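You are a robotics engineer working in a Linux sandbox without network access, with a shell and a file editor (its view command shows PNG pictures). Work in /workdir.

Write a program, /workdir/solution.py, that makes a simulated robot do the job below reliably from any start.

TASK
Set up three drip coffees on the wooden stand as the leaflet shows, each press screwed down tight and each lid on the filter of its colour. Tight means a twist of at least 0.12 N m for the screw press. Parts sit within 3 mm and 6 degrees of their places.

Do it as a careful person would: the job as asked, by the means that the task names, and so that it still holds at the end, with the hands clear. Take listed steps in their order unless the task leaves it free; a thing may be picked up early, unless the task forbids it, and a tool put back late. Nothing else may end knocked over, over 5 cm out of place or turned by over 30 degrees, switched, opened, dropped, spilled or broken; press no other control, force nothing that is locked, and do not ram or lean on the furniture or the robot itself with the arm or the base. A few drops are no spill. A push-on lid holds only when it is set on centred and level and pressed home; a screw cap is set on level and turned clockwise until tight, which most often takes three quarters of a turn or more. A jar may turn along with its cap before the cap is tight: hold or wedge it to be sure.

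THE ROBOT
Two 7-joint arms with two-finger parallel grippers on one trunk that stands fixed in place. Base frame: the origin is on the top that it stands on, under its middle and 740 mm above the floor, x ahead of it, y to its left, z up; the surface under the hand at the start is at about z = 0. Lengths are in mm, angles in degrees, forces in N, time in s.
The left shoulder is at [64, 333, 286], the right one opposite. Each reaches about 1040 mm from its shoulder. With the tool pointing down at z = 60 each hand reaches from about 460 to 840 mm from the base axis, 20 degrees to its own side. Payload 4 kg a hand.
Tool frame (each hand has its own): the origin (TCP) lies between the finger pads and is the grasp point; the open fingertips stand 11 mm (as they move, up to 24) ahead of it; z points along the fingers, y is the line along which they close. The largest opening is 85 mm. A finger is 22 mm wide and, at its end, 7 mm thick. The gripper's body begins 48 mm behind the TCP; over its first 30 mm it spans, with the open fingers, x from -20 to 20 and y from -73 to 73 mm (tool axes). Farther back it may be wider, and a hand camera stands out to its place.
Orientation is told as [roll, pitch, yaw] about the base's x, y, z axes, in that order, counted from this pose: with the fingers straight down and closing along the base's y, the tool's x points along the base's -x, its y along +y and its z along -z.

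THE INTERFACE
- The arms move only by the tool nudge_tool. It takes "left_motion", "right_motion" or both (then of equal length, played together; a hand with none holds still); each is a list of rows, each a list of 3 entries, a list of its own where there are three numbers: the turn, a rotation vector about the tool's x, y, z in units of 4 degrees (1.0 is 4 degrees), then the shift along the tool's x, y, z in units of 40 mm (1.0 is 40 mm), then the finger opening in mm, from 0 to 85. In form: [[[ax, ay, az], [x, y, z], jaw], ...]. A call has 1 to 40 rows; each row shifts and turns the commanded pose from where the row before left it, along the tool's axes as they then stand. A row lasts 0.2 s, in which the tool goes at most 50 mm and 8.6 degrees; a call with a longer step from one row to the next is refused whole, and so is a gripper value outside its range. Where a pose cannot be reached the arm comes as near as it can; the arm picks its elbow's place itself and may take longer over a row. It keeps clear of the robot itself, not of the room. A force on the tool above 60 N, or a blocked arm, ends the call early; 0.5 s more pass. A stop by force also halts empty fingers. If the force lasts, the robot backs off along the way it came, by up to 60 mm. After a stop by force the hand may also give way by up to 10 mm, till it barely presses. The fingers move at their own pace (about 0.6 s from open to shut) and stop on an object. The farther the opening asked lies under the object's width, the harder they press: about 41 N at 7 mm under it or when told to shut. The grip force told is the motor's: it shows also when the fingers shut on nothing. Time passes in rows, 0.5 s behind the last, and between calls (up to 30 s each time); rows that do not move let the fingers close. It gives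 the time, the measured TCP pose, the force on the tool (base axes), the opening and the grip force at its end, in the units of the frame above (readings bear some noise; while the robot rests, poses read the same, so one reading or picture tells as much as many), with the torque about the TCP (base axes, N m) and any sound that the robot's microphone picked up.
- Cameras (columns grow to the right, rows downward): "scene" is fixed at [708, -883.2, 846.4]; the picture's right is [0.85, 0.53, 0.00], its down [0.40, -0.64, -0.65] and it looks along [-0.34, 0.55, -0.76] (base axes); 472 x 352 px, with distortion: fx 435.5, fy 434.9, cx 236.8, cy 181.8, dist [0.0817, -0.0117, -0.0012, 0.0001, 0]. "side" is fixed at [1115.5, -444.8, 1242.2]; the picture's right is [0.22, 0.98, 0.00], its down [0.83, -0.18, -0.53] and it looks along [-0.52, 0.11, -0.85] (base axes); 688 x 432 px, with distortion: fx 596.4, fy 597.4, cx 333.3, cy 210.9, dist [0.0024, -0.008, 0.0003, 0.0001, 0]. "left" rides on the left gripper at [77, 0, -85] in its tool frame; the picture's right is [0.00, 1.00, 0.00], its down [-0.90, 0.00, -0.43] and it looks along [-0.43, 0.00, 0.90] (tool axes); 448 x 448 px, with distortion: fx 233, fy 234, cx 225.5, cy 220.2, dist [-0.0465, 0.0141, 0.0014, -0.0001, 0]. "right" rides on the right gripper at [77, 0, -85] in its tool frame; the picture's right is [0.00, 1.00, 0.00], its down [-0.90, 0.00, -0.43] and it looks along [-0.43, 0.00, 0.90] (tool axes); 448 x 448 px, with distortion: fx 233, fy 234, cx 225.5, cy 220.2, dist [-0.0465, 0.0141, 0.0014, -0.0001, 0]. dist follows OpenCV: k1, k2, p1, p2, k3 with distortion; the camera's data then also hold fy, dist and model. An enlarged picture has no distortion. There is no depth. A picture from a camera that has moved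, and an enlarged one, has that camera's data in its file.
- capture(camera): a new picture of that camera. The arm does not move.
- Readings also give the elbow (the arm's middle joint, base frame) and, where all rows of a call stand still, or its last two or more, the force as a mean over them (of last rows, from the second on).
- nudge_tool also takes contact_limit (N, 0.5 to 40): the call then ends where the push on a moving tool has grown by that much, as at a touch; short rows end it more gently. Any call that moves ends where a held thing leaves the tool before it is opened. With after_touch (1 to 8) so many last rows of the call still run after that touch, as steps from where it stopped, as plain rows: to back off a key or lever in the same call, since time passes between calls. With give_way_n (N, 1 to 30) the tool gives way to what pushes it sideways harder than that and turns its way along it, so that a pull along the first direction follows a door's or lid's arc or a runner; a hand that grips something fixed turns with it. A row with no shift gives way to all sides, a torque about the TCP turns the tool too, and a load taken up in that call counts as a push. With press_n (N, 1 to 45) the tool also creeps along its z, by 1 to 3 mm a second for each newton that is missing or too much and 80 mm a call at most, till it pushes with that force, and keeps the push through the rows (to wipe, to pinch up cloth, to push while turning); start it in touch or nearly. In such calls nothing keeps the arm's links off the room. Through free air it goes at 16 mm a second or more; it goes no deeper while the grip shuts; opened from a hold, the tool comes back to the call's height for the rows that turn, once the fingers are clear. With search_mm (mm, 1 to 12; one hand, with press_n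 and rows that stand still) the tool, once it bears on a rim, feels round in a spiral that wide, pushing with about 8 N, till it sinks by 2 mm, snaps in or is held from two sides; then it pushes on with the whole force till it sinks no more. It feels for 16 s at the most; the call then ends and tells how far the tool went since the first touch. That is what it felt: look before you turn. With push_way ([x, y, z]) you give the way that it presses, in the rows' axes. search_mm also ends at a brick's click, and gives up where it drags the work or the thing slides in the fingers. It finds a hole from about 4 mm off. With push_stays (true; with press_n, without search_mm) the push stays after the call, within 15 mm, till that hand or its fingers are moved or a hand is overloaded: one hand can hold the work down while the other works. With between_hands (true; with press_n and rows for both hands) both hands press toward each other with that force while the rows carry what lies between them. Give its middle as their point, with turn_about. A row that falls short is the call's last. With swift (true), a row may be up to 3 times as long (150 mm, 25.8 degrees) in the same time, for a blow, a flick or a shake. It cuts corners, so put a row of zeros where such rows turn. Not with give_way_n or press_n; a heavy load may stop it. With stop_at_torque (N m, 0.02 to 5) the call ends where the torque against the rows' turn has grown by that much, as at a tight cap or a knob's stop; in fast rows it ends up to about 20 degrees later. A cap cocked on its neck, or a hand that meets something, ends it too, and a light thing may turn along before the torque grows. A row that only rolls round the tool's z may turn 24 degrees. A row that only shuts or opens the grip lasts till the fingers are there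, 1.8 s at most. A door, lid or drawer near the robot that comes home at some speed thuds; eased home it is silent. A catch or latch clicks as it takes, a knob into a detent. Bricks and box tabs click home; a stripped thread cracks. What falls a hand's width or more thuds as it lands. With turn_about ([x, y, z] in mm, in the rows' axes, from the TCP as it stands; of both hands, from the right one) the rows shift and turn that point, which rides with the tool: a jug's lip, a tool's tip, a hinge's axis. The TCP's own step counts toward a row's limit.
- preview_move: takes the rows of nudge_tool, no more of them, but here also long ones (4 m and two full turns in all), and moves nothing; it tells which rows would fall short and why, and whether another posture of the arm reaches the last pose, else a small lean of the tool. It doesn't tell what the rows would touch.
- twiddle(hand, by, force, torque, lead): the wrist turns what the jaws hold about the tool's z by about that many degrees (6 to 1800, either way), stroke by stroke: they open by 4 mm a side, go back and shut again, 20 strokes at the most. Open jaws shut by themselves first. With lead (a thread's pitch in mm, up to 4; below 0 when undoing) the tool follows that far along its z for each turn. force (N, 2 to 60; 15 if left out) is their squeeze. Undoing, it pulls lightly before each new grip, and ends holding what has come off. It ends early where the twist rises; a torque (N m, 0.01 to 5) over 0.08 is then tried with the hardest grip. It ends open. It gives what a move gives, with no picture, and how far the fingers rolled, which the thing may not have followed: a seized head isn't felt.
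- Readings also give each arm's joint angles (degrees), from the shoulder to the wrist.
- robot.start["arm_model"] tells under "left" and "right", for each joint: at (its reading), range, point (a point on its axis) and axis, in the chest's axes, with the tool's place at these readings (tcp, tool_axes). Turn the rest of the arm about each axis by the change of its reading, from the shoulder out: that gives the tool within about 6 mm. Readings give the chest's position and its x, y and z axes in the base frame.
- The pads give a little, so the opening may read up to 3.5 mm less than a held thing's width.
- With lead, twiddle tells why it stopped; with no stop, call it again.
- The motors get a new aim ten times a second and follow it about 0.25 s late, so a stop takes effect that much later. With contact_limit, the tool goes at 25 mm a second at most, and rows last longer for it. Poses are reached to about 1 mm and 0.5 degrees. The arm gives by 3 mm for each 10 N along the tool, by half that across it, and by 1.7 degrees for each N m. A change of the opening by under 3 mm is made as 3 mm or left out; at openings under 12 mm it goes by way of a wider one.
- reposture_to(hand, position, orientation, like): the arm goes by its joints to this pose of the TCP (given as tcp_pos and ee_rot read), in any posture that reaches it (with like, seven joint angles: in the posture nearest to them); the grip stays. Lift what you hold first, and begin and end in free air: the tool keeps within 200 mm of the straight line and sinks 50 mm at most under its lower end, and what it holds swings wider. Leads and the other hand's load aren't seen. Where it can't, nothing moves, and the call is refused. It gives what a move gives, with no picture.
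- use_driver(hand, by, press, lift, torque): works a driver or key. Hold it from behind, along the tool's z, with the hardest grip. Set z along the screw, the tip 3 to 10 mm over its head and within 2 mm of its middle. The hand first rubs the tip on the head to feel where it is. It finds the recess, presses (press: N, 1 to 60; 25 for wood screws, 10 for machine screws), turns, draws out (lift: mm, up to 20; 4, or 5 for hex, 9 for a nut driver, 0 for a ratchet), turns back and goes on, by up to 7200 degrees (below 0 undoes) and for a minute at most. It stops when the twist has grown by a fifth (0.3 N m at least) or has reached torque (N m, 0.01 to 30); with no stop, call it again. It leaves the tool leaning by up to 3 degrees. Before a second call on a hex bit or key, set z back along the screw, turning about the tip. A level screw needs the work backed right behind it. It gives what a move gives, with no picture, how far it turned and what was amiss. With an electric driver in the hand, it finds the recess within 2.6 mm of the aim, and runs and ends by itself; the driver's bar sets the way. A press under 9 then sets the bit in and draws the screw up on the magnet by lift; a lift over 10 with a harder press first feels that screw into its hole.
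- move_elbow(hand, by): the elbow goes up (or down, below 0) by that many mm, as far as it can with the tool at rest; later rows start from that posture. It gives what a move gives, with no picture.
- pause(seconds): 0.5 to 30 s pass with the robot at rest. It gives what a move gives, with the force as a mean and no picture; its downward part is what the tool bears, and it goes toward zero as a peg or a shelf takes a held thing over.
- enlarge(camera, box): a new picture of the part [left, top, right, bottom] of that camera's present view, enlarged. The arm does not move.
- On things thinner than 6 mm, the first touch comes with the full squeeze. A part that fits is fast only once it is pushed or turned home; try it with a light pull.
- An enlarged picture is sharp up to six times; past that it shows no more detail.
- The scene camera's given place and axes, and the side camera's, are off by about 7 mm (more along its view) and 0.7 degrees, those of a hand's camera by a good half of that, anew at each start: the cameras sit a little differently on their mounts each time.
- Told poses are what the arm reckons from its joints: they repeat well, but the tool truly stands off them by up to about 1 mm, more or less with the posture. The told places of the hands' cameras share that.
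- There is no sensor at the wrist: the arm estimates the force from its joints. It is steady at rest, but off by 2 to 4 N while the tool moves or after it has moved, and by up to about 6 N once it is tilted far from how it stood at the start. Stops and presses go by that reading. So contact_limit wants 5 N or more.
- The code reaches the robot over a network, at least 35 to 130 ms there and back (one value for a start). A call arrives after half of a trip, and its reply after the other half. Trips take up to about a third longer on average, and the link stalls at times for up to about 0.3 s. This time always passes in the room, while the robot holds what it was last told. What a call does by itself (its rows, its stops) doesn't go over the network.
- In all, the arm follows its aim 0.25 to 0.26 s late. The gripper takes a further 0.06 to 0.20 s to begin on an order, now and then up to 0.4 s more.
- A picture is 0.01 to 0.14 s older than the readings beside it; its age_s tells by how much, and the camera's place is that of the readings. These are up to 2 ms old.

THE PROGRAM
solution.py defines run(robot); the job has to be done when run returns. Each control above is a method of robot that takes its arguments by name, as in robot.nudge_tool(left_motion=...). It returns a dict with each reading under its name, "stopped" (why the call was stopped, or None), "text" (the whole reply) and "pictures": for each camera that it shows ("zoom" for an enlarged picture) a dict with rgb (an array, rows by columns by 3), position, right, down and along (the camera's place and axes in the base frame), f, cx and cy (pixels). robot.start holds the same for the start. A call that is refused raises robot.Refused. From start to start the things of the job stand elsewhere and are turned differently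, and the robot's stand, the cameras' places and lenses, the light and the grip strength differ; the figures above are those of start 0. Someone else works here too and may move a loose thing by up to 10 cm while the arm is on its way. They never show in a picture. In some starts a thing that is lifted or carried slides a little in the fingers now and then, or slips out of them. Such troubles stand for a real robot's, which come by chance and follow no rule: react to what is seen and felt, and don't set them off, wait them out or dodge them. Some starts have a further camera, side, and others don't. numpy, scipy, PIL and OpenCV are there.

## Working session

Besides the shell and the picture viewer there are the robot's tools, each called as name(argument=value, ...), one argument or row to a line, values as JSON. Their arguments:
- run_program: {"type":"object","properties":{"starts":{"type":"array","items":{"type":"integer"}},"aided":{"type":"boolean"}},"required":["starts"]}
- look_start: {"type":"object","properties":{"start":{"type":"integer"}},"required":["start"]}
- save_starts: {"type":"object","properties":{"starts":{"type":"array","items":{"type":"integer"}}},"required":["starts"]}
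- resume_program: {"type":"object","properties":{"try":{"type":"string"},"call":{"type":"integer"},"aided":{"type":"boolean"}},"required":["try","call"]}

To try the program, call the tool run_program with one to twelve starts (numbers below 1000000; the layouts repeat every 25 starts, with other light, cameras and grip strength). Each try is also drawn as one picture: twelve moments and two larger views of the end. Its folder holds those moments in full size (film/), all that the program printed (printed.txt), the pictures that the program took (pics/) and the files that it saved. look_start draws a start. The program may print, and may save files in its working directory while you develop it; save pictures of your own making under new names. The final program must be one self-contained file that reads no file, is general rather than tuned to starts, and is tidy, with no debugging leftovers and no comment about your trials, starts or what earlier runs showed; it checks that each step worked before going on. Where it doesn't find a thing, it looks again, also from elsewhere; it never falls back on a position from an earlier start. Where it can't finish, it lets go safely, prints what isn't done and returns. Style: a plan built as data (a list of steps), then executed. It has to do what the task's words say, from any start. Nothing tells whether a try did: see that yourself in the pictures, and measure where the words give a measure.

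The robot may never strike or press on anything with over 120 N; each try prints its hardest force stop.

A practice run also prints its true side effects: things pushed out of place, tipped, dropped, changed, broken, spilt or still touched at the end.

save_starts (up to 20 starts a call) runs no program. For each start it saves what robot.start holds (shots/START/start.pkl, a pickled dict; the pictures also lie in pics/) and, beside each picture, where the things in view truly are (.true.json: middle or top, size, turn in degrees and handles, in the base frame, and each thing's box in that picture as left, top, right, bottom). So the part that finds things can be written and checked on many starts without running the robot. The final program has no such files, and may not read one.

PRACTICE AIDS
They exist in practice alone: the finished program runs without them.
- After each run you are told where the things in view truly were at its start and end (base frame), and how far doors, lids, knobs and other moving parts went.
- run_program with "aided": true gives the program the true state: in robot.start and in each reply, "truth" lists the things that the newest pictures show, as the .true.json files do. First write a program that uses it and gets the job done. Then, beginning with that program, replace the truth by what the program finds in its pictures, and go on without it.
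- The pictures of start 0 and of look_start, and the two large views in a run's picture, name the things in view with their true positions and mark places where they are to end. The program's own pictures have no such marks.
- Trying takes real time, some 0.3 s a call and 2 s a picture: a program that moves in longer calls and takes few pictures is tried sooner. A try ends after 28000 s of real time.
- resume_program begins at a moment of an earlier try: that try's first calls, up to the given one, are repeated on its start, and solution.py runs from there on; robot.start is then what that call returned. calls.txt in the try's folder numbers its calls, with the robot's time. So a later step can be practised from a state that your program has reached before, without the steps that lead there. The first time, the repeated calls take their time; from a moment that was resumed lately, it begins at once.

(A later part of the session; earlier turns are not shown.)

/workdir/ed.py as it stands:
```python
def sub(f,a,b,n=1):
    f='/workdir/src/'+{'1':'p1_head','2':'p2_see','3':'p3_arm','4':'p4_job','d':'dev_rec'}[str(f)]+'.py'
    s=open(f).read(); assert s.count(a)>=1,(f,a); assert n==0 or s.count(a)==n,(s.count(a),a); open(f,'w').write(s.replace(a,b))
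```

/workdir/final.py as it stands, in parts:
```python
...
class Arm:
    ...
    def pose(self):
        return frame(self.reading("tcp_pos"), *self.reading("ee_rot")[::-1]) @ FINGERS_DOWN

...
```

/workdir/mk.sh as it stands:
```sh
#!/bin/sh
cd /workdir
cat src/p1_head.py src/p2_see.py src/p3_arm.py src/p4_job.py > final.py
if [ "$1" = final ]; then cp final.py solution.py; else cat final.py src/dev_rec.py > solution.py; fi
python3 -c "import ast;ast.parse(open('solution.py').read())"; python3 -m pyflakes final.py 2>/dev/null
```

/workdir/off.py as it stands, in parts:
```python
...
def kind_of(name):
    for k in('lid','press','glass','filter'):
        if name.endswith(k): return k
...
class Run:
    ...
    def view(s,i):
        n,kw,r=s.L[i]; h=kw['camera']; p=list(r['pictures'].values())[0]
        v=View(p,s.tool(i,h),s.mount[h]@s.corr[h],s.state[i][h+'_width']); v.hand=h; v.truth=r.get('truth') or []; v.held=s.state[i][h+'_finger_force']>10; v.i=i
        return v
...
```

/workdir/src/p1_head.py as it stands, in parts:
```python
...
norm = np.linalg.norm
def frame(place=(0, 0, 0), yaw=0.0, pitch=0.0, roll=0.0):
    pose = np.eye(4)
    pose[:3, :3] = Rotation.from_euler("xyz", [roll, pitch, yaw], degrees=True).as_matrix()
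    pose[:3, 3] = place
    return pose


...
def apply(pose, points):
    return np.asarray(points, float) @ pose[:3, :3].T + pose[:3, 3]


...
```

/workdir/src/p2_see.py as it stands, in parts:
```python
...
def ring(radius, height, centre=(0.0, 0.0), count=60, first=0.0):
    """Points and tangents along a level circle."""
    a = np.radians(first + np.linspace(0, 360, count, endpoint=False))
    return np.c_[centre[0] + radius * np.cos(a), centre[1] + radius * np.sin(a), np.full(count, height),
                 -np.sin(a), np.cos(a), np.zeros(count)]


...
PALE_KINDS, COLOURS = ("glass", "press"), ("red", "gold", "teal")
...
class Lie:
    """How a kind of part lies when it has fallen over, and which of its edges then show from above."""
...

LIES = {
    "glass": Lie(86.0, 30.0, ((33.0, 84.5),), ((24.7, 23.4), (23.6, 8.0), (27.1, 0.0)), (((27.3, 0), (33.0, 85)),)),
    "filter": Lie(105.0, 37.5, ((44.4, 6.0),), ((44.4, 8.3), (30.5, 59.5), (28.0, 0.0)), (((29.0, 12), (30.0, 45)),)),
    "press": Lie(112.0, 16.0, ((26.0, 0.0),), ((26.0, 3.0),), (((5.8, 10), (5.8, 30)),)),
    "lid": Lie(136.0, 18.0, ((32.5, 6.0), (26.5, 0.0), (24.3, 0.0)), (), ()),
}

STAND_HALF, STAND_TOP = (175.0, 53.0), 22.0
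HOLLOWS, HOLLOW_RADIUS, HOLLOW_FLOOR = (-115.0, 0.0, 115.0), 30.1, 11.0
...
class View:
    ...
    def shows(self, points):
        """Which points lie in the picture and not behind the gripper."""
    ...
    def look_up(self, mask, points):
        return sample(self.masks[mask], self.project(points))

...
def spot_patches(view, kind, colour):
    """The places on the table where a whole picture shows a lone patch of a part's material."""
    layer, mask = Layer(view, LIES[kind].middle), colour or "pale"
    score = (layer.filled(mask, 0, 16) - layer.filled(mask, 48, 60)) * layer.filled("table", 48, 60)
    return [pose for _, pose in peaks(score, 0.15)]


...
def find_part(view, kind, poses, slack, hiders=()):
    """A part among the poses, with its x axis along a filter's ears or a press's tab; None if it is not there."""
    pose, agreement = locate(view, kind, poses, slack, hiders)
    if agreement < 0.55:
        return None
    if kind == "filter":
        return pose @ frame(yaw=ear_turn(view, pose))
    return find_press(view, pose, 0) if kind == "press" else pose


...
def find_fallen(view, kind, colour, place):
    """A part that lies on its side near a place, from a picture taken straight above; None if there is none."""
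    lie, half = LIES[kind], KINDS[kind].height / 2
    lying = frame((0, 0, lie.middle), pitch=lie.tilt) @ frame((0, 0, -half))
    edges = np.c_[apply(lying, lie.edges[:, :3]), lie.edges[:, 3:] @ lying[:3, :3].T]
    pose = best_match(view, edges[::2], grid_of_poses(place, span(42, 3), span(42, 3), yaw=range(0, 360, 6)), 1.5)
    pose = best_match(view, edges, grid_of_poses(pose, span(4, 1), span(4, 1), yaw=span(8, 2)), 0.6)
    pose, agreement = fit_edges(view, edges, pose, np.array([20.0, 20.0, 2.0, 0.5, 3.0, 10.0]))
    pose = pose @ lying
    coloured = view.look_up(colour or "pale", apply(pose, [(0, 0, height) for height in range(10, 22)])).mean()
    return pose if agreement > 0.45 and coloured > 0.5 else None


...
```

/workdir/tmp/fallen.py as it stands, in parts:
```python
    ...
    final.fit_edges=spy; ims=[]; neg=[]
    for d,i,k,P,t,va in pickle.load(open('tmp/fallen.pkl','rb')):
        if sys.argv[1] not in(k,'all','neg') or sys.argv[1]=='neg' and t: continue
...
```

```bash
cd /workdir && python3 - <<'E'
from ed import sub
s=open('src/p2_see.py').read()
a=s.index('LIES = {'); b=s.index('STAND_HALF, STAND_TOP = ')
s=s[:a]+'''LIES = {
    "glass": Lie(86.0, 30.0, ((32.0, 85.3),), ((25.0, 24.3), (23.6, 9.5), (25.8, 0.0)), (((26.0, 0), (33.1, 85)),)),
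    "filter": Lie(105.0, 37.0, ((26.2, 0.3),), ((42.9, 6.1), (43.8, 9.2), (30.2, 60.4)), (((30.4, 12), (30.5, 45)),)),
    "press": Lie(112.0, 16.0, ((26.0, 0.0),), ((26.0, 3.0),), (((5.8, 10), (5.8, 30)),)),
    "lid": Lie(136.0, 18.0, ((32.8, 6.4), (26.6, 1.0), (23.3, -0.5)), (), ()),
}

'''+s[b:]
open('src/p2_see.py','w').write(s)
sub(2,'''    pose = pose @ lying
    coloured = view.look_up(colour or "pale", apply(pose, [(0, 0, height) for height in range(10, 22)])).mean()
    return pose if agreement > 0.45 and coloured > 0.5 else None
''','''    inside = view.look_up(colour or "pale", apply(pose @ lying, [(0, 0, height) for height in range(10, 22)])).mean()
    around = view.look_up("table", apply(pose, ring(2 * lie.middle, 0)[:, :3])).mean()
    return pose @ lying if agreement > 0.45 and abs(pose[2, 3]) < 7 and inside > 0.4 and around > 0.3 else None
''')
sub(2,'''    if agreement < 0.55:
        return None
''','''    if agreement < 0.55 or kind == "lid" and view.look_up("print", apply(pose, ring(18, 19)[:, :3])).mean() < 0.75:
        return None
''')
E
./mk.sh; sed -i "s#open('tmp/fallen.pkl','rb')#open('tmp/fallen2.pkl','rb')#" tmp/fallen.py; python3 tmp/fallen.py all | cut -c1-120 | sed 's/np.float64//g'
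cat > tmp/patches.py <<'E'
import sys; sys.path.insert(0,'/workdir')
from off import *
for d in sys.argv[1:]:
    R=Run(d); res={}; n=0
    for i,(nm,_,_) in enumerate(R.L[:700]):
        if nm!='capture': continue
        v=R.view(i)
        for t in v.truth:
            c=np.array(t['centre'])
            if t['tilt']>60 and v.shows(apply(frame(c),ring(35,0,count=8)[:,:3])).all():
                k=kind_of(t['name']); col='' if k in PALE_KINDS else t['name'].split()[0]
                key=(k,t['tilt'],*np.round(c[:2]/20).astype(int).tolist())
                if len(res.get(key,[]))>=8: continue
                ps=spot_patches(v,k,col); dd=min([norm(p[:2,3]-c[:2]) for p in ps]+[999])
                res.setdefault(key,[]).append(f"{dd:.0f}" if dd<70 else '-')
    for k,r in res.items(): print(d,k,*r)
E
python3 tmp/patches.py 026_start{26,2,8,6} 025_start{26,2,8} 024_start{4,9}
```

```text
start26 91 glass ([416.0, 82.0, 30.0], 86) agree 0.69 (array([415.9,  82. ,  29.9]), 86)
start26 133 filter ([127.0, -179.0, 44.0], 90) agree 0.31 None
start26 288 press ([526.0, -195.0, 18.0], 109) agree 0.79 (array([ 526. , -193.4,   19. ]), 111)
start26 313 filter ([127.0, -179.0, 44.0], 90) agree 0.42 None
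start26 896 filter ([127.0, -179.0, 44.0], 90) agree 0.25 None
start26 1354 glass ([425.0, -98.0, 30.0], 86) agree 0.64 (array([424.8, -97.1,  30.1]), 86)
start26 1380 filter ([127.0, -179.0, 44.0], 90) agree 0.42 None
start26 1402 filter ([127.0, -179.0, 44.0], 90) agree 0.23 None
start26 2203 filter ([339.0, 189.0, 30.0], 180) agree 0.18 None
start26 2295 filter ([339.0, 189.0, 30.0], 180) agree 0.18 None
start26 2356 filter ([339.0, 189.0, 30.0], 180) agree 0.21 None
start26 3114 press ([575.0, -89.0, 13.0], 116) agree 0.89 (array([575.1, -89. ,  13.7]), 116)
start26 4117 filter ([339.0, 189.0, 30.0], 180) agree 0.32 None
start2 95 glass ([484.0, -25.0, 30.0], 86) agree 0.73 (array([484.2, -25.1,  30.6]), 86)
start2 169 press ([704.0, -438.0, 13.0], 116) agree 0.92 (array([ 704.8, -438.7,   13.8]), 116)
start2 420 filter ([134.0, 38.0, 37.0], 105) agree 0.83 (array([134. ,  37.8,  37.1]), 105)
start2 456 filter ([134.0, 38.0, 37.0], 105) agree 0.65 (array([132.6,  37.2,  37.2]), 105)
start2 515 filter ([134.0, 38.0, 37.0], 105) agree 0.76 (array([133.9,  38.1,  37.3]), 105)
start8 94 glass ([134.0, -168.0, 30.0], 86) agree 0.59 (array([ 133.8, -168.3,   31.1]), 85)
start8 152 filter ([443.0, 65.0, 37.0], 105) agree 0.93 (array([443.2,  65.1,  36.9]), 105)
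start8 395 glass ([285.0, 68.0, 30.0], 86) agree 0.61 (array([284.2,  67.9,  30. ]), 86)
start8 422 filter ([181.0, 135.0, 37.0], 105) agree 0.77 (array([181. , 134.8,  36. ]), 105)
start6 100 glass ([490.0, -11.0, 30.0], 86) agree 0.66 (array([490.1, -10.3,  30.7]), 86)
start6 147 filter ([354.0, -319.0, 37.0], 105) agree 0.85 (array([ 354.7, -318.7,   37. ]), 105)
start6 201 press ([385.0, -424.0, 18.0], 109) agree 0.82 (array([ 384.7, -423.4,   19.7]), 111)
start6 243 glass ([217.0, -225.0, 30.0], 86) agree 0.60 (array([ 217.8, -224.4,   29.8]), 85)
start6 284 filter ([238.0, 44.0, 37.0], 105) agree 0.91 (array([237.9,  44.3,  36.7]), 105)
start6 394 filter ([236.0, 54.0, 37.0], 105) agree 0.74 (array([236.1,  54.2,  37.3]), 105)
start6 537 press ([421.0, -93.0, 18.0], 109) agree 0.80 (array([422. , -92. ,  20.8]), 112)
 110 lid ([682.0, -447.0, 18.0], 136) agree 0.80 (array([ 682.6, -446.7,   17.1]), 137)
 114 lid ([682.0, -447.0, 18.0], 136) agree 0.76 (array([ 682.1, -446.7,   17.3]), 137)
 118 lid ([682.0, -447.0, 18.0], 136) agree 0.79 (array([ 682.7, -447. ,   16.9]), 137)
negatives [(0.29), (0.29), (0.3), (0.31), (0.32), (0.32), np
026_start26 ('glass', 86, 21, 4) 27
026_start26 ('filter', 90, 6, -9) 3 3 25 7 3 3 25 7
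026_start26 ('press', 109, 26, -10) 8 5 9 9 15 5 4 10
026_start2 ('glass', 86, 24, -1) 27
026_start2 ('press', 116, 35, -22) 8
026_start2 ('filter', 105, 7, 2) 4 2 2 2 2 4 3 2
026_start8 ('glass', 86, 7, -8) 26
026_start8 ('glass', 87, 8, -9) 26
026_start8 ('filter', 105, 22, 3) 10 10 13 12 12 9 16 7
026_start8 ('glass', 86, 14, 3) 27 23
026_start8 ('filter', 105, 9, 7) 9
026_start6 ('glass', 86, 24, -1) 26
026_start6 ('filter', 105, 18, -16) 6
026_start6 ('press', 109, 19, -21) 6
026_start6 ('glass', 86, 11, -11) 25
026_start6 ('filter', 105, 12, 2) 4
026_start6 ('filter', 105, 12, 3) 2 3 2 2 4 6 2 2
026_start6 ('press', 109, 21, -5) 6 8
025_start26 ('lid', 136, 34, -22) 1 1 1 1 3
025_start2 ('press', 109, 36, -22) 6 8 6 6 21 -
025_start8 ('press', 109, 38, -14) 6 3 4 8 - 11
024_start4 ('glass', 86, 8, -18) 26 26 24 24 26 23 24 26
024_start9 ('glass', 86, 27, -5) 26 25 26 26 14 30 25 25
```

```bash
cd /workdir && ls && wc -l src/*.py && cat mk.sh
```

```text
base.py
data.py
ed.py
exp.py
exp_common.py
exp_lay.py
final.py
geo.py
last.sh
lg.sh
mk.sh
mont.py
off.py
pics
replay.py
runs
shots
solution.py
src
src_024
start0
tmp
   65 src/dev_rec.py
   98 src/p1_head.py
  561 src/p2_see.py
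  224 src/p3_arm.py
  831 src/p4_job.py
 1779 total
#!/bin/sh
cd /workdir
cat src/p1_head.py src/p2_see.py src/p3_arm.py src/p4_job.py > final.py
if [ "$1" = final ]; then cp final.py solution.py; else cat final.py src/dev_rec.py > solution.py; fi
python3 -c "import ast;ast.parse(open('solution.py').read())"; python3 -m pyflakes final.py 2>/dev/null
```

```bash
cd /workdir && cat src/p1_head.py && cat src/p3_arm.py
```

```text
"""Sets up three drip coffees on the wooden stand, in the order of the leaflet.

The hand cameras find the parts by their round edges. Every part is looked at
before it is gripped, in the fingers, and again once it sits in its place.
Lengths are in mm, angles in degrees, poses are 4 x 4 matrices in the base frame.
"""
import itertools
from contextlib import suppress
from dataclasses import dataclass

import cv2
import numpy as np
from scipy.ndimage import maximum_filter
from scipy.optimize import least_squares
from scipy.spatial import cKDTree
from scipy.spatial.transform import Rotation


class Trouble(Exception):
    """A step did not work as planned."""


class Missing(Trouble):
    """A thing, given after the words, is not where it was; None stands for the stand."""


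# ------------------------------------------------------------------ poses

UP = np.array([0.0, 0.0, 1.0])
FINGERS_DOWN = np.diag([-1.0, 1.0, -1.0, 1.0])
inv = np.linalg.inv
norm = np.linalg.norm


def frame(place=(0, 0, 0), yaw=0.0, pitch=0.0, roll=0.0):
    pose = np.eye(4)
    pose[:3, :3] = Rotation.from_euler("xyz", [roll, pitch, yaw], degrees=True).as_matrix()
    pose[:3, 3] = place
    return pose


def small_move(six):
    """The pose given by a shift and a rotation vector."""
    pose = np.eye(4)
    pose[:3, :3] = Rotation.from_rotvec(six[3:], degrees=True).as_matrix()
    pose[:3, 3] = six[:3]
    return pose


def shifted(pose, by):
    pose = pose.copy()
    pose[:3, 3] += by
    return pose


def apply(pose, points):
    return np.asarray(points, float) @ pose[:3, :3].T + pose[:3, 3]


def unit(vectors):
    return vectors / np.maximum(norm(vectors, axis=-1, keepdims=True), 1e-9)


def wrap(angle, period=360.0):
    return (angle + period / 2) % period - period / 2


def heading(vector):
    return np.degrees(np.arctan2(vector[1], vector[0]))


def yaw_of(pose):
    return heading(pose[:3, 0])


def tilt_of(pose):
    return np.degrees(np.arccos(min(1.0, pose[2, 2])))


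def level(pose, height):
    """The pose set upright at a height."""
    return frame((*pose[:2, 3], height), yaw_of(pose))


def same_way(pose, like):
    """The pose, or the same turned half round, whichever points more like the other."""
    return pose @ frame(yaw=180 * (pose[:3, 0] @ like[:3, 0] < 0))


def apart(a, b):
    """The level distance between two poses."""
    return norm(a[:2, 3] - b[:2, 3])


def turn_between(a, b):
    return Rotation.from_matrix(a[:3, :3].T @ b[:3, :3]).as_rotvec(degrees=True)


# ------------------------------------------------------------------ the arms

UPPER_ARM, FOREARM, WRIST = 421.0, 314.4, 309.5
SPAN = (265.0, 718.0)       # shoulder to wrist, short of the elbow's limits
BEND = (14.0, 112.0)        # between forearm and tool
TWIST = 152.0               # of the last joint, either way
OPEN = 85.0
GIVE = 0.42                 # mm that a push of 1 N puts between the aim and the tool
STILL = [[0, 0, 0], [0, 0, 0]]


def tip_ahead(opening):
    """How far the fingertips stand ahead of the TCP."""
    return np.interp(opening, [0, 20, 40, 60, 75, 85], [24.5, 24.0, 22.5, 19.0, 15.0, 11.0])


def chain(a, b, radius):
    """Balls (x, y, z, radius) along a line."""
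    count = int(norm(np.subtract(b, a)) / radius) + 2
    return np.c_[np.linspace(a, b, count), np.full(count, radius)]


def moved_balls(pose, balls):
    return np.c_[apply(pose, balls[:, :3]), balls[:, 3]]


def hand_balls(opening):
    """Balls that fill the fingers, the gripper, its cameras and the wrist (tool frame)."""
    half, tip = opening / 2, tip_ahead(opening)
    finger = [(-7, half + 4, tip - 4, 4), (7, half + 4, tip - 4, 4), (0, half + 7, tip - 14, 8),
              (0, half + 7, tip - 26, 10), (0, half + 12, tip - 42, 14), (0, half / 2 + 32, -40, 16),
              (0, half / 5 + 48, -72, 18), (0, 20, -62, 20), (58, 28, -155, 24)]
    body = [(0, 0, -100, 42), (-46, 0, -108, 24), (80, 0, -100, 22)]
    return np.vstack([finger, np.multiply(finger, [1, -1, 1, 1]), body,
                      chain([0, 0, -145], [0, 0, -WRIST], 48)])


REST_BEARINGS = {"right": (-70, -35), "left": (70, 35, 0, -20)}
MAST = np.vstack([[(0, 0, 25, 56), (-5, 0, 100, 50), (-110, 0, 900, 100)],
                  chain([0, 0, 130], [-150, 0, 800], 28)])


def tool_pose(place, yaw, pitch=0.0):
    """The fingers point down; with a positive pitch their tips lean to the camera's side."""
    return frame(place, yaw, pitch) @ FINGERS_DOWN


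def line(start, goal):
    """Poses along a straight way."""
    shift, swing = goal[:3, 3] - start[:3, 3], turn_between(start, goal)
    count = int(max(norm(shift) / 30, norm(swing) / 7)) + 1
    return [shifted(start @ small_move(np.r_[0, 0, 0, swing * share]), shift * share)
            for share in np.arange(1, count + 1) / count]


class Arm:
    """One arm: its readings, its camera, what it can reach, and its moves."""

    def __init__(self, robot, name, readings):
        self.robot, self.name, self.readings = robot, name, readings
        model = robot.start["arm_model"][name]
        self.shoulder = np.array([*model["point"][0][:2], readings["chest position"][2]])
        self.twist_sign = -np.sign(np.dot(model["axis"][6], np.array(model["tool_axes"])[:, 2]))
        self.lens = robot.start["pictures"][name]
        self.mount = inv(self.pose) @ camera_pose(self.lens)
        self.aim, self.jaw, self.load = self.pose, OPEN, None
        self.rest = self.resting(REST_BEARINGS[name][-1])

    def reading(self, what):
        return np.array(self.readings[f"{self.name}_{what}"], float)

    @property
    def pose(self):
        return frame(self.reading("tcp_pos"), *self.reading("ee_rot")[::-1]) @ FINGERS_DOWN

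    # what it sees

    def view(self, picture):
        return View(picture, self.pose, self.mount, float(self.reading("width")))

    def look(self):
        return self.view(self.call("capture", camera=self.name)["pictures"][self.name])

    def zoom(self, points):
        """An enlarged picture of these points."""
        pixels = pinhole(self.lens, self.pose @ self.mount, points)
        size = np.array(self.lens["rgb"].shape[1::-1])
        half = int(np.clip(np.ptp(pixels, axis=0).max(), size.min() / 6, size.min()) / 2)
        middle = np.clip((pixels.min(axis=0) + pixels.max(axis=0)) / 2, half, size - half).astype(int)
        box = np.r_[middle - half, middle + half].tolist()
        return self.view(self.call("enlarge", camera=self.name, box=box)["pictures"]["zoom"])

    # what it can reach

    def polar(self, pose):
        """Bearing and radius of the wrist, height of the TCP, twist, pitch and roll of a pose."""
        wrist = pose[:3, 3] - WRIST * pose[:3, 2] - self.shoulder
        roll, pitch, yaw = Rotation.from_matrix((pose @ FINGERS_DOWN)[:3, :3]).as_euler("xyz", degrees=True)
        bearing = heading(wrist)
        return np.array([bearing, norm(wrist[:2]), pose[2, 3], wrap(yaw - bearing - 180), pitch, roll])

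    def from_polar(self, bearing, radius, height, twist=0.0, pitch=0.0, roll=0.0):
        """The pose with these values, drawn in or pushed out as far as the arm needs."""
        pose = frame((0, 0, height), bearing + twist + 180, pitch, roll) @ FINGERS_DOWN
        rise = height - WRIST * pose[2, 2] - self.shoulder[2]
        radius = np.clip(radius, *np.sqrt(np.maximum(np.square(SPAN) - rise ** 2, 1.0)) + [0.01, -0.01])
        way = np.array([np.cos(np.radians(bearing)), np.sin(np.radians(bearing))])
        pose[:2, 3] = self.shoulder[:2] + radius * way + WRIST * pose[:2, 2]
        return pose

    def raised(self, pose, by):
        return self.from_polar(*self.polar(pose) + [0, 0, by, 0, 0, 0])

    def resting(self, bearing):
        return self.from_polar(bearing, 290, 370)

    def over(self, place, twist=0.0):
        """The upright pose at a place; with no twist the camera is on the far side."""
        return tool_pose(place, heading(place - self.shoulder) + 180 + twist)

    def posture(self, pose):
        """Elbow, wrist and strain with the elbow up; a strain over 1 is out of reach."""
        wrist = pose[:3, 3] - WRIST * pose[:3, 2]
        reach, way = norm(wrist - self.shoulder), unit(wrist - self.shoulder)
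        along = np.clip((UPPER_ARM ** 2 - FOREARM ** 2 + reach ** 2) / (2 * reach), -UPPER_ARM, UPPER_ARM)
        elbow = self.shoulder + along * way + np.sqrt(UPPER_ARM ** 2 - along ** 2) * unit(UP - way * way[2])
        forearm = pose[:3, :3].T @ unit(wrist - elbow)
        bend = np.degrees(np.arccos(np.clip(forearm[2], -1, 1)))
        strain = max(abs(2 * reach - sum(SPAN)) / np.ptp(SPAN), abs(2 * bend - sum(BEND)) / np.ptp(BEND),
                     abs(heading(forearm)) / TWIST, abs(heading(way)) / 150)
        return elbow, wrist, strain

    def column(self):
        return chain(self.shoulder * [1, 1, 0], self.shoulder, 50)

    def links(self, pose):
        elbow, wrist, _ = self.posture(pose)
        return np.vstack([chain(self.shoulder + 60 * UP, elbow, 52), chain(elbow, wrist, 50)])

    def balls(self, pose):
        return np.vstack([self.column(), self.links(pose), moved_balls(pose, hand_balls(OPEN))])

    def sweep(self, goal, height, pull=0.0):
        """Poses that swing round the shoulder to a goal, at least so high and drawn in halfway by so much."""
        first, last = self.polar(self.pose), self.polar(goal)
        felt = self.twist_sign * self.reading("joint angles")[6]
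        first[3] = felt + wrap(first[3] - felt)
        corners = [first, first.copy(), (first + last) / 2, last.copy(), last]
        corners[2][1:3] = corners[2][1] - pull, min(first[2], last[2])
        for corner in corners[1:4]:
            corner[2] = max(height, corner[2])
        path = []
        for a, b in zip(corners, corners[1:]):
            arc = np.radians(b[0] - a[0]) * max(a[1], b[1])
            count = int(max(norm([arc, *(b - a)[1:3]]) / 30, norm((b - a)[3:]) / 7)) + 1
            if norm(b - a) > 1:
                path += [self.from_polar(*values) for values in np.linspace(a, b, count + 1)[1:]]
        return path[:-1] + [goal]

    def can_follow(self, path):
        rows = self.rows(path[:-1:len(path) // 39 + 1] + path[-1:], step=1e4, turn=1e4)
        return "fall short" not in self.robot.preview_move(**{f"{self.name}_motion": rows})["text"]

    # its moves

    def rows(self, path, step=45.0, turn=8.0):
        rows, here = [], self.aim
        for goal in path:
            shift, swing = goal[:3, 3] - here[:3, 3], turn_between(here, goal)
            count = int(max(norm(shift) / step, norm(swing) / turn)) + 1
            axes, each = here[:3, :3], Rotation.from_rotvec(swing / count, degrees=True).as_matrix()
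            for _ in range(count):
                rows.append([list(swing / count / 4), list(axes.T @ shift / count / 40), self.jaw])
                axes = axes @ each
            here = goal
        return rows

    def call(self, control, **arguments):
        reply = getattr(self.robot, control)(**arguments)
        self.readings.update(reply)
        return reply

    def play(self, rows, goal, **options):
        """Runs rows that lead to a goal; returns why they stopped early, or None."""
        for at in range(0, len(rows), 40):
            stopped = self.call("nudge_tool", **{f"{self.name}_motion": rows[at:at + 40]}, **options)["stopped"]
            if stopped:
                break
        # Rows count from the arm's own aim, which the readings follow only to within a step of its motors.
        miss = np.r_[apply(inv(goal), self.pose[:3, 3]), turn_between(goal, self.pose)]
        arrived = not stopped and abs(miss).max() < 1.2
        self.aim = goal @ small_move(0.3 * miss) if arrived else self.pose
        return stopped

    def move(self, *path):
        """Moves through free air, and gently with a part in the fingers."""
        rows = self.rows(path, 16.0, 7.0) if self.load else self.rows(path)
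        stopped = self.play(rows + [STILL + [self.jaw]], path[-1])
        if stopped:
            raise Trouble(f"the {self.name} arm was stopped: {stopped}")

    def settle(self, goal):
        """Moves to a near pose, as exactly as the motors can."""
        for _ in range(3):
            self.move(goal)
            if norm(self.pose[:3, 3] - goal[:3, 3]) < 0.7 and norm(turn_between(self.pose, goal)) < 0.5:
                return
        if norm(self.pose[:3, 3] - goal[:3, 3]) > 2.0:
            raise Trouble(f"the {self.name} arm does not reach its aim")

    def feel(self, goal, step):
        """Moves gently till the goal or a touch; says whether it touched."""
        return bool(self.play(self.rows([goal], step), goal, contact_limit=7))

    def set_jaw(self, opening):
        self.jaw = float(opening)
        self.play([STILL + [self.jaw]], self.aim)
        return float(self.reading("width"))

    def lift_elbow(self):
        """Brings back an elbow that has wandered to the side."""
        if norm(self.reading("elbow") - self.posture(self.pose)[0]) > 120:
            self.call("move_elbow", hand=self.name, by=300)
```

```bash
cd /workdir && sed -n 1,420p src/p4_job.py
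```

```text
# ------------------------------------------------------------------ the room

class Room:
    """What is known of the things on the table."""

    def __init__(self):
        self.stand = self.leaflet = self.wall = None
        self.things = []

    def clearance(self, balls, spare=()):
        """The least gap between some balls and all but the spared things."""
        points = balls[:, :3]
        gaps = [points[:, 2]]
        for pose, radius, height in (thing.body for thing in self.things if thing not in spare):
            local = points - pose[:3, 3]
            gaps.append(np.hypot(np.maximum(norm(local[:, :2], axis=1) - radius, 0), np.maximum(local[:, 2] - height, 0)))
        if self.stand is not None:
            gaps.append(norm(np.maximum(abs(apply(inv(self.stand), points)) - [*STAND_HALF, STAND_TOP], 0), axis=1))
        if self.leaflet is not None:
            x, y, z = apply(inv(self.leaflet), points).T
            before = (z * LEAFLET_RUN - y * LEAFLET_TOP) / np.hypot(LEAFLET_RUN, LEAFLET_TOP)
            gaps += [np.max([abs(x) - LEAFLET_HALF, z - LEAFLET_TOP, before], axis=0) - 10, self.wall - y]
        return (np.min(gaps, axis=0) - balls[:, 3]).min()

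    def is_taken(self, pose):
        """Whether the stand, the leaflet or a known thing is at this place of the table."""
        if self.stand is not None and np.all(abs((inv(self.stand) @ pose)[:2, 3]) < STAND_HALF):
            return True
        if self.leaflet is not None:
            x, y = (inv(self.leaflet) @ pose)[:2, 3]
            if y > LEAFLET_DEPTH or y > 0 and abs(x) < LEAFLET_HALF:
                return True
        return any(apart(thing.pose, pose) < 35 for thing in self.things)

    def bodies(self, *spare):
        return [thing.body for thing in self.things if thing not in spare]

    def around(self, thing):
        """A thing with all that is under, in and on it."""
        return [near for near in self.things if apart(near.pose, thing.pose) < 20]

    def loose(self, kind, colour):
        return [thing for thing in self.things if (thing.kind, thing.colour, thing.placed) == (kind, colour, False)]

    def add(self, thing):
        if thing.colour:
            self.things = [old for old in self.things if old not in self.loose(thing.kind, thing.colour)]
        self.things.append(thing)


def gap_between(balls, others):
    return (norm(balls[:, None, :3] - others[:, :3], axis=2) - balls[:, 3:] - others[:, 3]).min()


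# ------------------------------------------------------------------ grips and seats

@dataclass(frozen=True)
class Grip:
    """A grip from above."""
    width: float
    opening: float      # on the way to and from the part
    height: float       # at which the fingers cross the part's axis
    bite: float         # how far the fingertips reach past that
    turns: tuple        # of the hand, from the part's x axis

    @property
    def shut(self):
        """The opening that gives the full force, yet does not bat at a part that falls out."""
        return self.width - 10 if self.width > 25 else 0

    def reach(self, lean):
        """The bite of leaning fingers, whose corners go no lower than upright ones."""
        return (self.bite - 11 * np.sin(lean)) / np.cos(lean)

    def hold(self, pitch):
        """The tool's pose in the frame of the part, before any turn."""
        ahead = self.reach(np.radians(abs(pitch))) - tip_ahead(self.width)
        return tool_pose((0, 0, self.height), 0, pitch) @ frame((0, 0, ahead))


@dataclass(frozen=True)
class SideGrip(Grip):
    """A grip across a part that has fallen over."""
    tilts: tuple        # from which the part settles on its foot

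    def reach(self, lean):
        return self.bite


ANY_TURN = tuple(range(0, 360, 15))
GRIPS = {
    "glass": [Grip(65.3, OPEN, 80.0, 26.0, ANY_TURN)],
    "filter": [Grip(59.6, OPEN, 47.0, 21.0, tuple(turn for turn in ANY_TURN if abs(wrap(turn, 180)) <= 30))],
    "press": [Grip(6.8, 20.0, 39.5, 7.5, (0, 180)), Grip(21.8, 30.0, 39.5, 7.5, (90, 270))],
    "lid": [Grip(15.6, 36.0, 28.5, 6.5, ANY_TURN)],
}
SIDE_GRIPS = {
    "glass": SideGrip(62.5, OPEN, 55.0, 14.0, (0, 180), (0,)),
    "filter": SideGrip(58.5, OPEN, 26.0, 10.0, (0, 180), (0, 12, 24)),
    "press": SideGrip(51.0, 72.0, 1.5, 8.0, (0, 180), (25, 35)),
    "lid": SideGrip(63.5, OPEN, 7.0, 8.0, (0, 180), (25, 35)),
}
PITCHES = (0, 8, -8, 15, -15, 22, 29)
HOVER = 45.0


@dataclass(frozen=True)
class Seat:
    below: str          # what a part goes on or into
    height: float       # of the part's foot over the table
    depth: float        # of the part's foot under the mouth that takes it


SEATS = {"glass": Seat("stand", 10.2, 11.8), "filter": Seat("glass", 89.0, 6.0),
         "press": Seat("filter", 116.0, 33.0), "lid": Seat("filter", 143.0, 6.0)}
THREAD_TURNS, THREAD_LENGTH = 6, 6.6
LIGHT_PUSH, FIRM_PUSH, HARDEST_PUSH = 10.0, 35.0, 44.0
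TIGHT = 0.12


@dataclass
class Load:
    """A part in the fingers, or one that is to be taken."""
    thing: Thing
    grip: Grip
    hold: np.ndarray    # the tool in the frame of the part
    turn: float         # of the hand, from the part's x axis
    troubles: int = 0

    @property
    def grasp(self):
        return self.thing.pose @ frame(yaw=self.turn) @ self.hold

    @property
    def balls(self):
        shape = KINDS[self.thing.kind]
        rims = [ring(shape.radius - 10, level, count=12)[:, :3] for level in (10, shape.height / 2, shape.height - 10)]
        return moved_balls(inv(self.hold), np.c_[np.vstack(rims), np.full(36, 12.0)])


# ------------------------------------------------------------------ the job

VIEWPOINTS = (      # hand, bearing, radius, height, twist, pitch
    ("left", -45, 300, 360, 0, 15), ("left", -62, 470, 340, 0, 10), ("right", 30, 380, 340, 0, 10),
    ("right", -15, 470, 340, 0, 15), ("right", 15, 560, 340, 0, 18), ("right", -35, 300, 360, 0, 15),
    ("left", -28, 470, 340, 0, 10), ("right", 70, 330, 340, 0, 0), ("left", -85, 330, 340, 0, 0),
    ("left", -20, 600, 340, 0, 10), ("right", -40, 520, 340, 0, 5), ("right", 0, 660, 300, 0, 10),
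    ("right", 45, 560, 340, 0, 10), ("right", 0, 280, 300, 0, -10), ("left", -45, 280, 300, 0, -10))

WAY_HEIGHTS = (0, 130, 165, 200, 240, 290, 340, 400, 470)


class Job:
    def __init__(self, robot):
        readings = dict(robot.start)
        self.arms = {name: Arm(robot, name, readings) for name in ("right", "left")}
        self.room = Room()
        self.colours = None
        self.stacks = [{} for _ in HOLLOWS]
        self.first_views = [arm.view(arm.lens) for arm in self.arms.values()]
        self.looked_at, self.grasps = [], []    # what was tried before, so that the next try differs
        self.vacated = []                       # places on the table that parts were taken from

    # getting about

    def other(self, arm):
        return next(one for one in self.arms.values() if one is not arm)

    def gap(self, arm, pose, spare=(), opening=OPEN, load=None, beside=None, strain=1.0):
        """How clear the arm is at a pose, with the other arm at rest or beside it; below 0 if out of reach."""
        if arm.posture(pose)[2] > strain + 0.005:
            return -np.inf
        other = self.other(arm)
        hand = moved_balls(pose, np.vstack([hand_balls(opening), load.balls]) if load else hand_balls(opening))
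        balls = np.vstack([hand, arm.links(pose)])
        robot = np.vstack([MAST, other.balls(other.rest if beside is None else beside)])
        return min(self.room.clearance(balls, spare), gap_between(balls, robot) - 10, gap_between(hand, arm.column()) - 10)

    def gap_now(self, arm, pose):
        opening = arm.load.grip.width if arm.load else arm.jaw
        return self.gap(arm, pose, (), opening, arm.load, self.other(arm).pose, max(1.0, arm.posture(arm.pose)[2]))

    def travel(self, arm, goal):
        """Takes an arm to a pose by the first way that is clear."""
        arm.lift_elbow()
        start = arm.pose
        ways = [line(start, goal)] if apart(start, goal) < 200 and norm(turn_between(start, goal)) < 45 else []
        lowest = 340 if self.room.leaflet is None else 0 if arm.load else 130
        ways += [arm.sweep(goal, height, pull) for height in WAY_HEIGHTS if height >= lowest for pull in (0, 120, -120, 240)]
        at_ends = max(min(self.gap_now(arm, start), self.gap_now(arm, goal)) - 3, -10)
        for need, path in itertools.product(sorted({min(at_ends, gap) for gap in (20, 12, 4)}, reverse=True), ways):
            if all(self.gap_now(arm, pose) >= need for pose in path) and arm.can_follow(path):
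                return arm.move(*path)
        raise Trouble(f"the {arm.name} arm finds no clear way")

    def park(self, arm):
        if norm(arm.pose[:3, 3] - arm.rest[:3, 3]) > 10:
            self.travel(arm, arm.rest)

    def visit(self, arm, poses):
        """Takes an arm to the first of these poses that is clear, with the other arm out of the way."""
        self.park(self.other(arm))
        pose = max(poses, key=lambda pose: min(self.gap_now(arm, pose), 12))
        if self.gap_now(arm, pose) < 3:
            raise Trouble(f"the {arm.name} arm has no room to look from")
        self.travel(arm, pose)

    def hover_over(self, arm, place, twist=0):
        self.visit(arm, (arm.over(place + rise * UP, twist + turn) for rise in (0, 50) for turn in (0, 45, -45, 90, -90)))

    def camera_over(self, place, twist=0):
        """Takes the camera of a hand that has room straight over the TCP's level at a place; gives that arm."""
        options = [(arm, arm.over(place, twist + turn) @ frame((-arm.mount[0, 3], 0, 0)))
                   for turn in (0, 45, -45, 90, -90) for arm in self.arms.values()]
        arm, pose = max(options, key=lambda option: min(self.gap(*option), 20))
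        arm.jaw = OPEN
        self.visit(arm, [pose])
        return arm

    # looking

    def missing(self):
        """The kinds and colours of the parts whose place is not known."""
        things = self.room.things + [arm.load.thing for arm in self.arms.values() if arm.load]
        names = [(thing.kind, thing.colour) for thing in things]
        return ([(kind, "") for kind in PALE_KINDS if names.count((kind, "")) < len(HOLLOWS)]
                + [name for name in itertools.product(KINDS, COLOURS) if name[0] not in PALE_KINDS and name not in names])

    def look_round(self, arm, view):
        """Notes new things in a whole picture, and forgets those that have left."""
        for thing in [thing for thing in self.room.things if not thing.placed]:
            points = apply(thing.pose, ring(18, KINDS[thing.kind].rings[0][1], count=24)[:, :3])
            if view.shows(points).all() and view.look_up("table", points).mean() > 0.85:
                self.room.things.remove(thing)
        for spot in spot_things(view):
            if not self.room.is_taken(spot.pose) and view.shows(spot.pose[:3, 3]):
                thing = identify(arm.zoom(hull(*spot.body, 14)), spot)
                if thing and not self.room.is_taken(thing.pose):
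                    self.room.add(thing)

    def measure(self, arm, thing, reach, slack=STANDING, depth=4):
        """A thing's pose from an enlarged picture; it has to be within reach of where it is expected."""
        view = arm.zoom(hull(*thing.body, reach + 4))
        hiders = [body for body in self.room.bodies(thing) if apart(body[0], thing.pose) > 20]
        if arm.load:
            hiders.append((arm.pose @ inv(arm.load.hold), KINDS[arm.load.thing.kind].radius + 3, 30))
        if thing.astray_on_stand:
            pose = find_seated(view, thing.kind, thing.pose)
        else:
            steps = span(reach, 1)
            pose = find_part(view, thing.kind, grid_of_poses(thing.pose, steps, steps, span(depth, 2)), slack, hiders)
        if pose is None:
            raise Missing(f"the {thing} is not where it was", thing)
        return view, pose

    def tour(self, *places):
        """Yields arms with whole pictures, from over these places and then from all round the table."""
        for place, twist in itertools.product(places, (70, -70)):
            with suppress(Trouble):
                arm = self.camera_over(place * [1, 1, 0] + 280 * UP, twist)
                yield arm, arm.look()
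        for name, *values in VIEWPOINTS:
            arm = self.arms[name]
            arm.jaw = OPEN
            with suppress(Trouble):
                self.visit(arm, [arm.from_polar(*values)])
                yield arm, arm.look()

    def survey(self):
        """Looks over the table till the stand, the leaflet and all parts are known."""
        room, views = self.room, list(self.first_views)
        for arm, view in self.tour():
            views.append(view)
            if room.stand is None and len(views) > 3:
                room.stand = find_stand(views)
            if self.colours is None:
                self.read_leaflet(views)
            self.look_round(arm, view)
            if room.stand is not None and self.colours and not self.missing():
                return
        if room.stand is None or self.colours is None:
            raise Trouble("the stand or the leaflet is not to be seen")

    def search(self, *places):
        """Looks for the parts that have gone astray, standing or fallen, first near these places."""
        examined = []
        for count, (arm, view) in enumerate(self.tour(*places)):
            self.look_round(arm, view)
            for kind, colour in self.missing():
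                for patch in spot_patches(view, kind, colour):
                    point = apply(patch, [(0, 0, LIES[kind].middle)])
                    known = self.room.is_taken(patch) or any(behind(view, point, *body) for body in self.room.bodies())
                    if not known and (kind, colour) in self.missing() and all(apart(patch, old) > 30 for old in examined):
                        examined.append(patch)
                        with suppress(Trouble):
                            self.examine(kind, colour, patch)
            if count == 1:
                self.search_stand()
            if not self.missing():
                return

    def examine(self, kind, colour, place):
        """Looks from straight above whether a part lies on its side near a place."""
        arm = self.camera_over(place[:3, 3] + 170 * UP)
        pose = find_fallen(arm.zoom(hull(place, 85, 40)), kind, colour, place)
        if pose is None:
            self.look_round(arm, arm.look())
        else:
            self.room.add(Thing(kind, colour, pose))

    def search_stand(self):
        """Looks whether a lost part has landed in one of the places on the stand."""
        for (kind, colour), (slot, stack) in itertools.product(self.missing(), enumerate(self.stacks)):
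            if kind not in stack and SEATS[kind].below in ("stand", *stack) and (kind, colour) in self.missing():
                thing = Thing(kind, colour, self.seat_of(kind, slot))
                with suppress(Trouble):
                    arm = self.camera_over(thing.pose[:3, 3] + (KINDS[kind].height + 100) * UP)
                    thing.pose = self.measure(arm, thing, 6)[1]
                    self.room.add(thing)

    def read_leaflet(self, views):
        leaflet = find_leaflet(views)
        if leaflet is None:
            return
        self.colours, self.room.leaflet = read_colour_order(views, leaflet), leaflet
        self.room.wall = max(LEAFLET_DEPTH + 30, *(apply(inv(leaflet), arm.shoulder)[1] + 90 for arm in self.arms.values()))
        for arm in self.arms.values():
            poses = map(arm.resting, REST_BEARINGS[arm.name])
            arm.rest = next((pose for pose in poses if self.room.clearance(arm.balls(pose)[8:]) > 30), arm.rest)

    def calibrate(self, name):
        """Finds how a hand camera sits on its mount, from views of one part from several sides."""
        arm = self.arms[name]

        def poses_over(thing):
            top = thing.pose[:3, 3] + (KINDS[thing.kind].height + 50) * UP
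            poses = [arm.over(top, -100), arm.over(top + 110 * UP), arm.over(top + 40 * UP) @ frame((-85, 0, 0)),
                     arm.over(top), arm.over(top, 100)]
            clear = ([shifted(pose, rise * UP) for rise in (0, 30, 60)] for pose in poses)
            return [next((pose for pose in column if self.gap(arm, pose) > 15), None) for column in clear]

        things = [thing for thing in self.room.things if thing.colour and not thing.placed]
        things.sort(key=lambda thing: (self.looked_at.count(thing), thing.kind != "filter",
                                       abs(norm((thing.pose[:3, 3] - arm.shoulder)[:2]) - 400)))
        thing = next((thing for thing in things if all(pose is not None for pose in poses_over(thing))), None)
        if thing is None:
            raise Trouble(f"the {name} camera has no part to look at")
        self.looked_at.append(thing)
        sightings = []
        for pose in poses_over(thing):
            self.visit(arm, [pose])
            view, seen = self.measure(arm, thing, 15, np.array([20, 20, 10, 1.5, 1.5, 0.01]), 12)
            seen = seen @ frame(yaw=yaw_of(thing.pose) - yaw_of(seen))
            edges = visible_edges(view, KINDS[thing.kind].edges, seen, [(seen, *KINDS[thing.kind].core)])
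            sightings.append((view, find_edges(view, edges, seen, 0.6)))
        correction, left_over = solve_mounting(sightings, thing.pose)
        if left_over > 0.45:
            raise Trouble(f"the {name} camera's views do not agree")
        arm.mount = arm.mount @ correction

    def measure_stand(self):
        """Measures the stand from above; what stands on it has moved with it."""
        room, views = self.room, []
        arm = self.arms["left" if self.arms["right"].load else "right"]
        for height in (240, 320, 380):
            self.hover_over(arm, room.stand[:3, 3] + height * UP)
            views.append(arm.look())
            for guess in (room.stand, find_stand(views)):
                pose = None if guess is None else fit_stand(views[-1], guess, room.bodies())
                if pose is not None:
                    pose = same_way(pose, room.stand)
                    for thing in (thing for thing in room.things if thing.placed):
                        thing.pose = pose @ inv(room.stand) @ thing.pose
                    room.stand = pose
                    return
        raise Trouble("the stand is not where it was")

    def find_front(self):
        """Turns the stand's frame so that the label lies on the side of -y."""
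        self.measure_stand()
        for turn in (0, 180):
            stand = same_way(self.room.stand, self.room.leaflet) @ frame(yaw=turn)
            if self.shows_label(self.arms["right"], stand):
                self.room.stand = stand
                return
        raise Trouble("the stand's label is not to be seen")

    def shows_label(self, arm, stand):
        x, z = np.meshgrid(span(45, 1.5), span(5, 2.5) + STAND_TOP / 2)
        face = apply(stand, np.c_[x.ravel(), np.full(x.size, -STAND_HALF[1] - 1), z.ravel()])
        poses = (stand @ tool_pose((along, -STAND_HALF[1] - out, 200), 90 + turn)
                 for turn in (0, 40, -40, 80, -80) for out in (60, 90) for along in (0, 60, -60))
        poses = [pose for pose in poses if self.gap(arm, pose) > 15]
        for pose in poses[::len(poses) // 3 + 1]:
            self.visit(arm, [pose])
            view = arm.zoom(face)
            shown = view.shows(face) & ~np.any([behind(view, face, *body) for body in self.room.bodies()], axis=0)
            if shown.mean() > 0.4:
                return view.look_up("pale", face[shown]).mean() > 0.35
        return False

    # moving parts

    def seat_of(self, kind, slot):
        below = self.stacks[slot].get(SEATS[kind].below)
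        return level(below.pose if below else self.room.stand @ frame((HOLLOWS[slot], 0, 0)), SEATS[kind].height)

    def ease(self, arm, pose, load, spare, rise):
        """How well a hand gets down to a grasp and up again; None if it does not."""
        gap = min(self.gap(arm, there, spare, load.grip.opening) for there in (pose, shifted(pose, rise * UP), arm.raised(pose, 120)))
        return min(gap, 25) - 40 * arm.posture(pose)[2] ** 3 - abs(arm.polar(pose)[3]) / 20 if gap > 3 else None

    def best_delivery(self, arm, load, slot):
        """The ease and the yaw of the best way to set a part in its place."""
        kind = load.thing.kind
        seat, spare = self.seat_of(kind, slot)[:3, 3], [load.thing, *self.stacks[slot].values()]
        eases = [(self.ease(arm, frame(seat, yaw) @ load.hold, load, spare, SEATS[kind].depth + 30), yaw)
                 for yaw in ANY_TURN]
        return max(((ease, yaw) for ease, yaw in eases if ease is not None), default=None)
```

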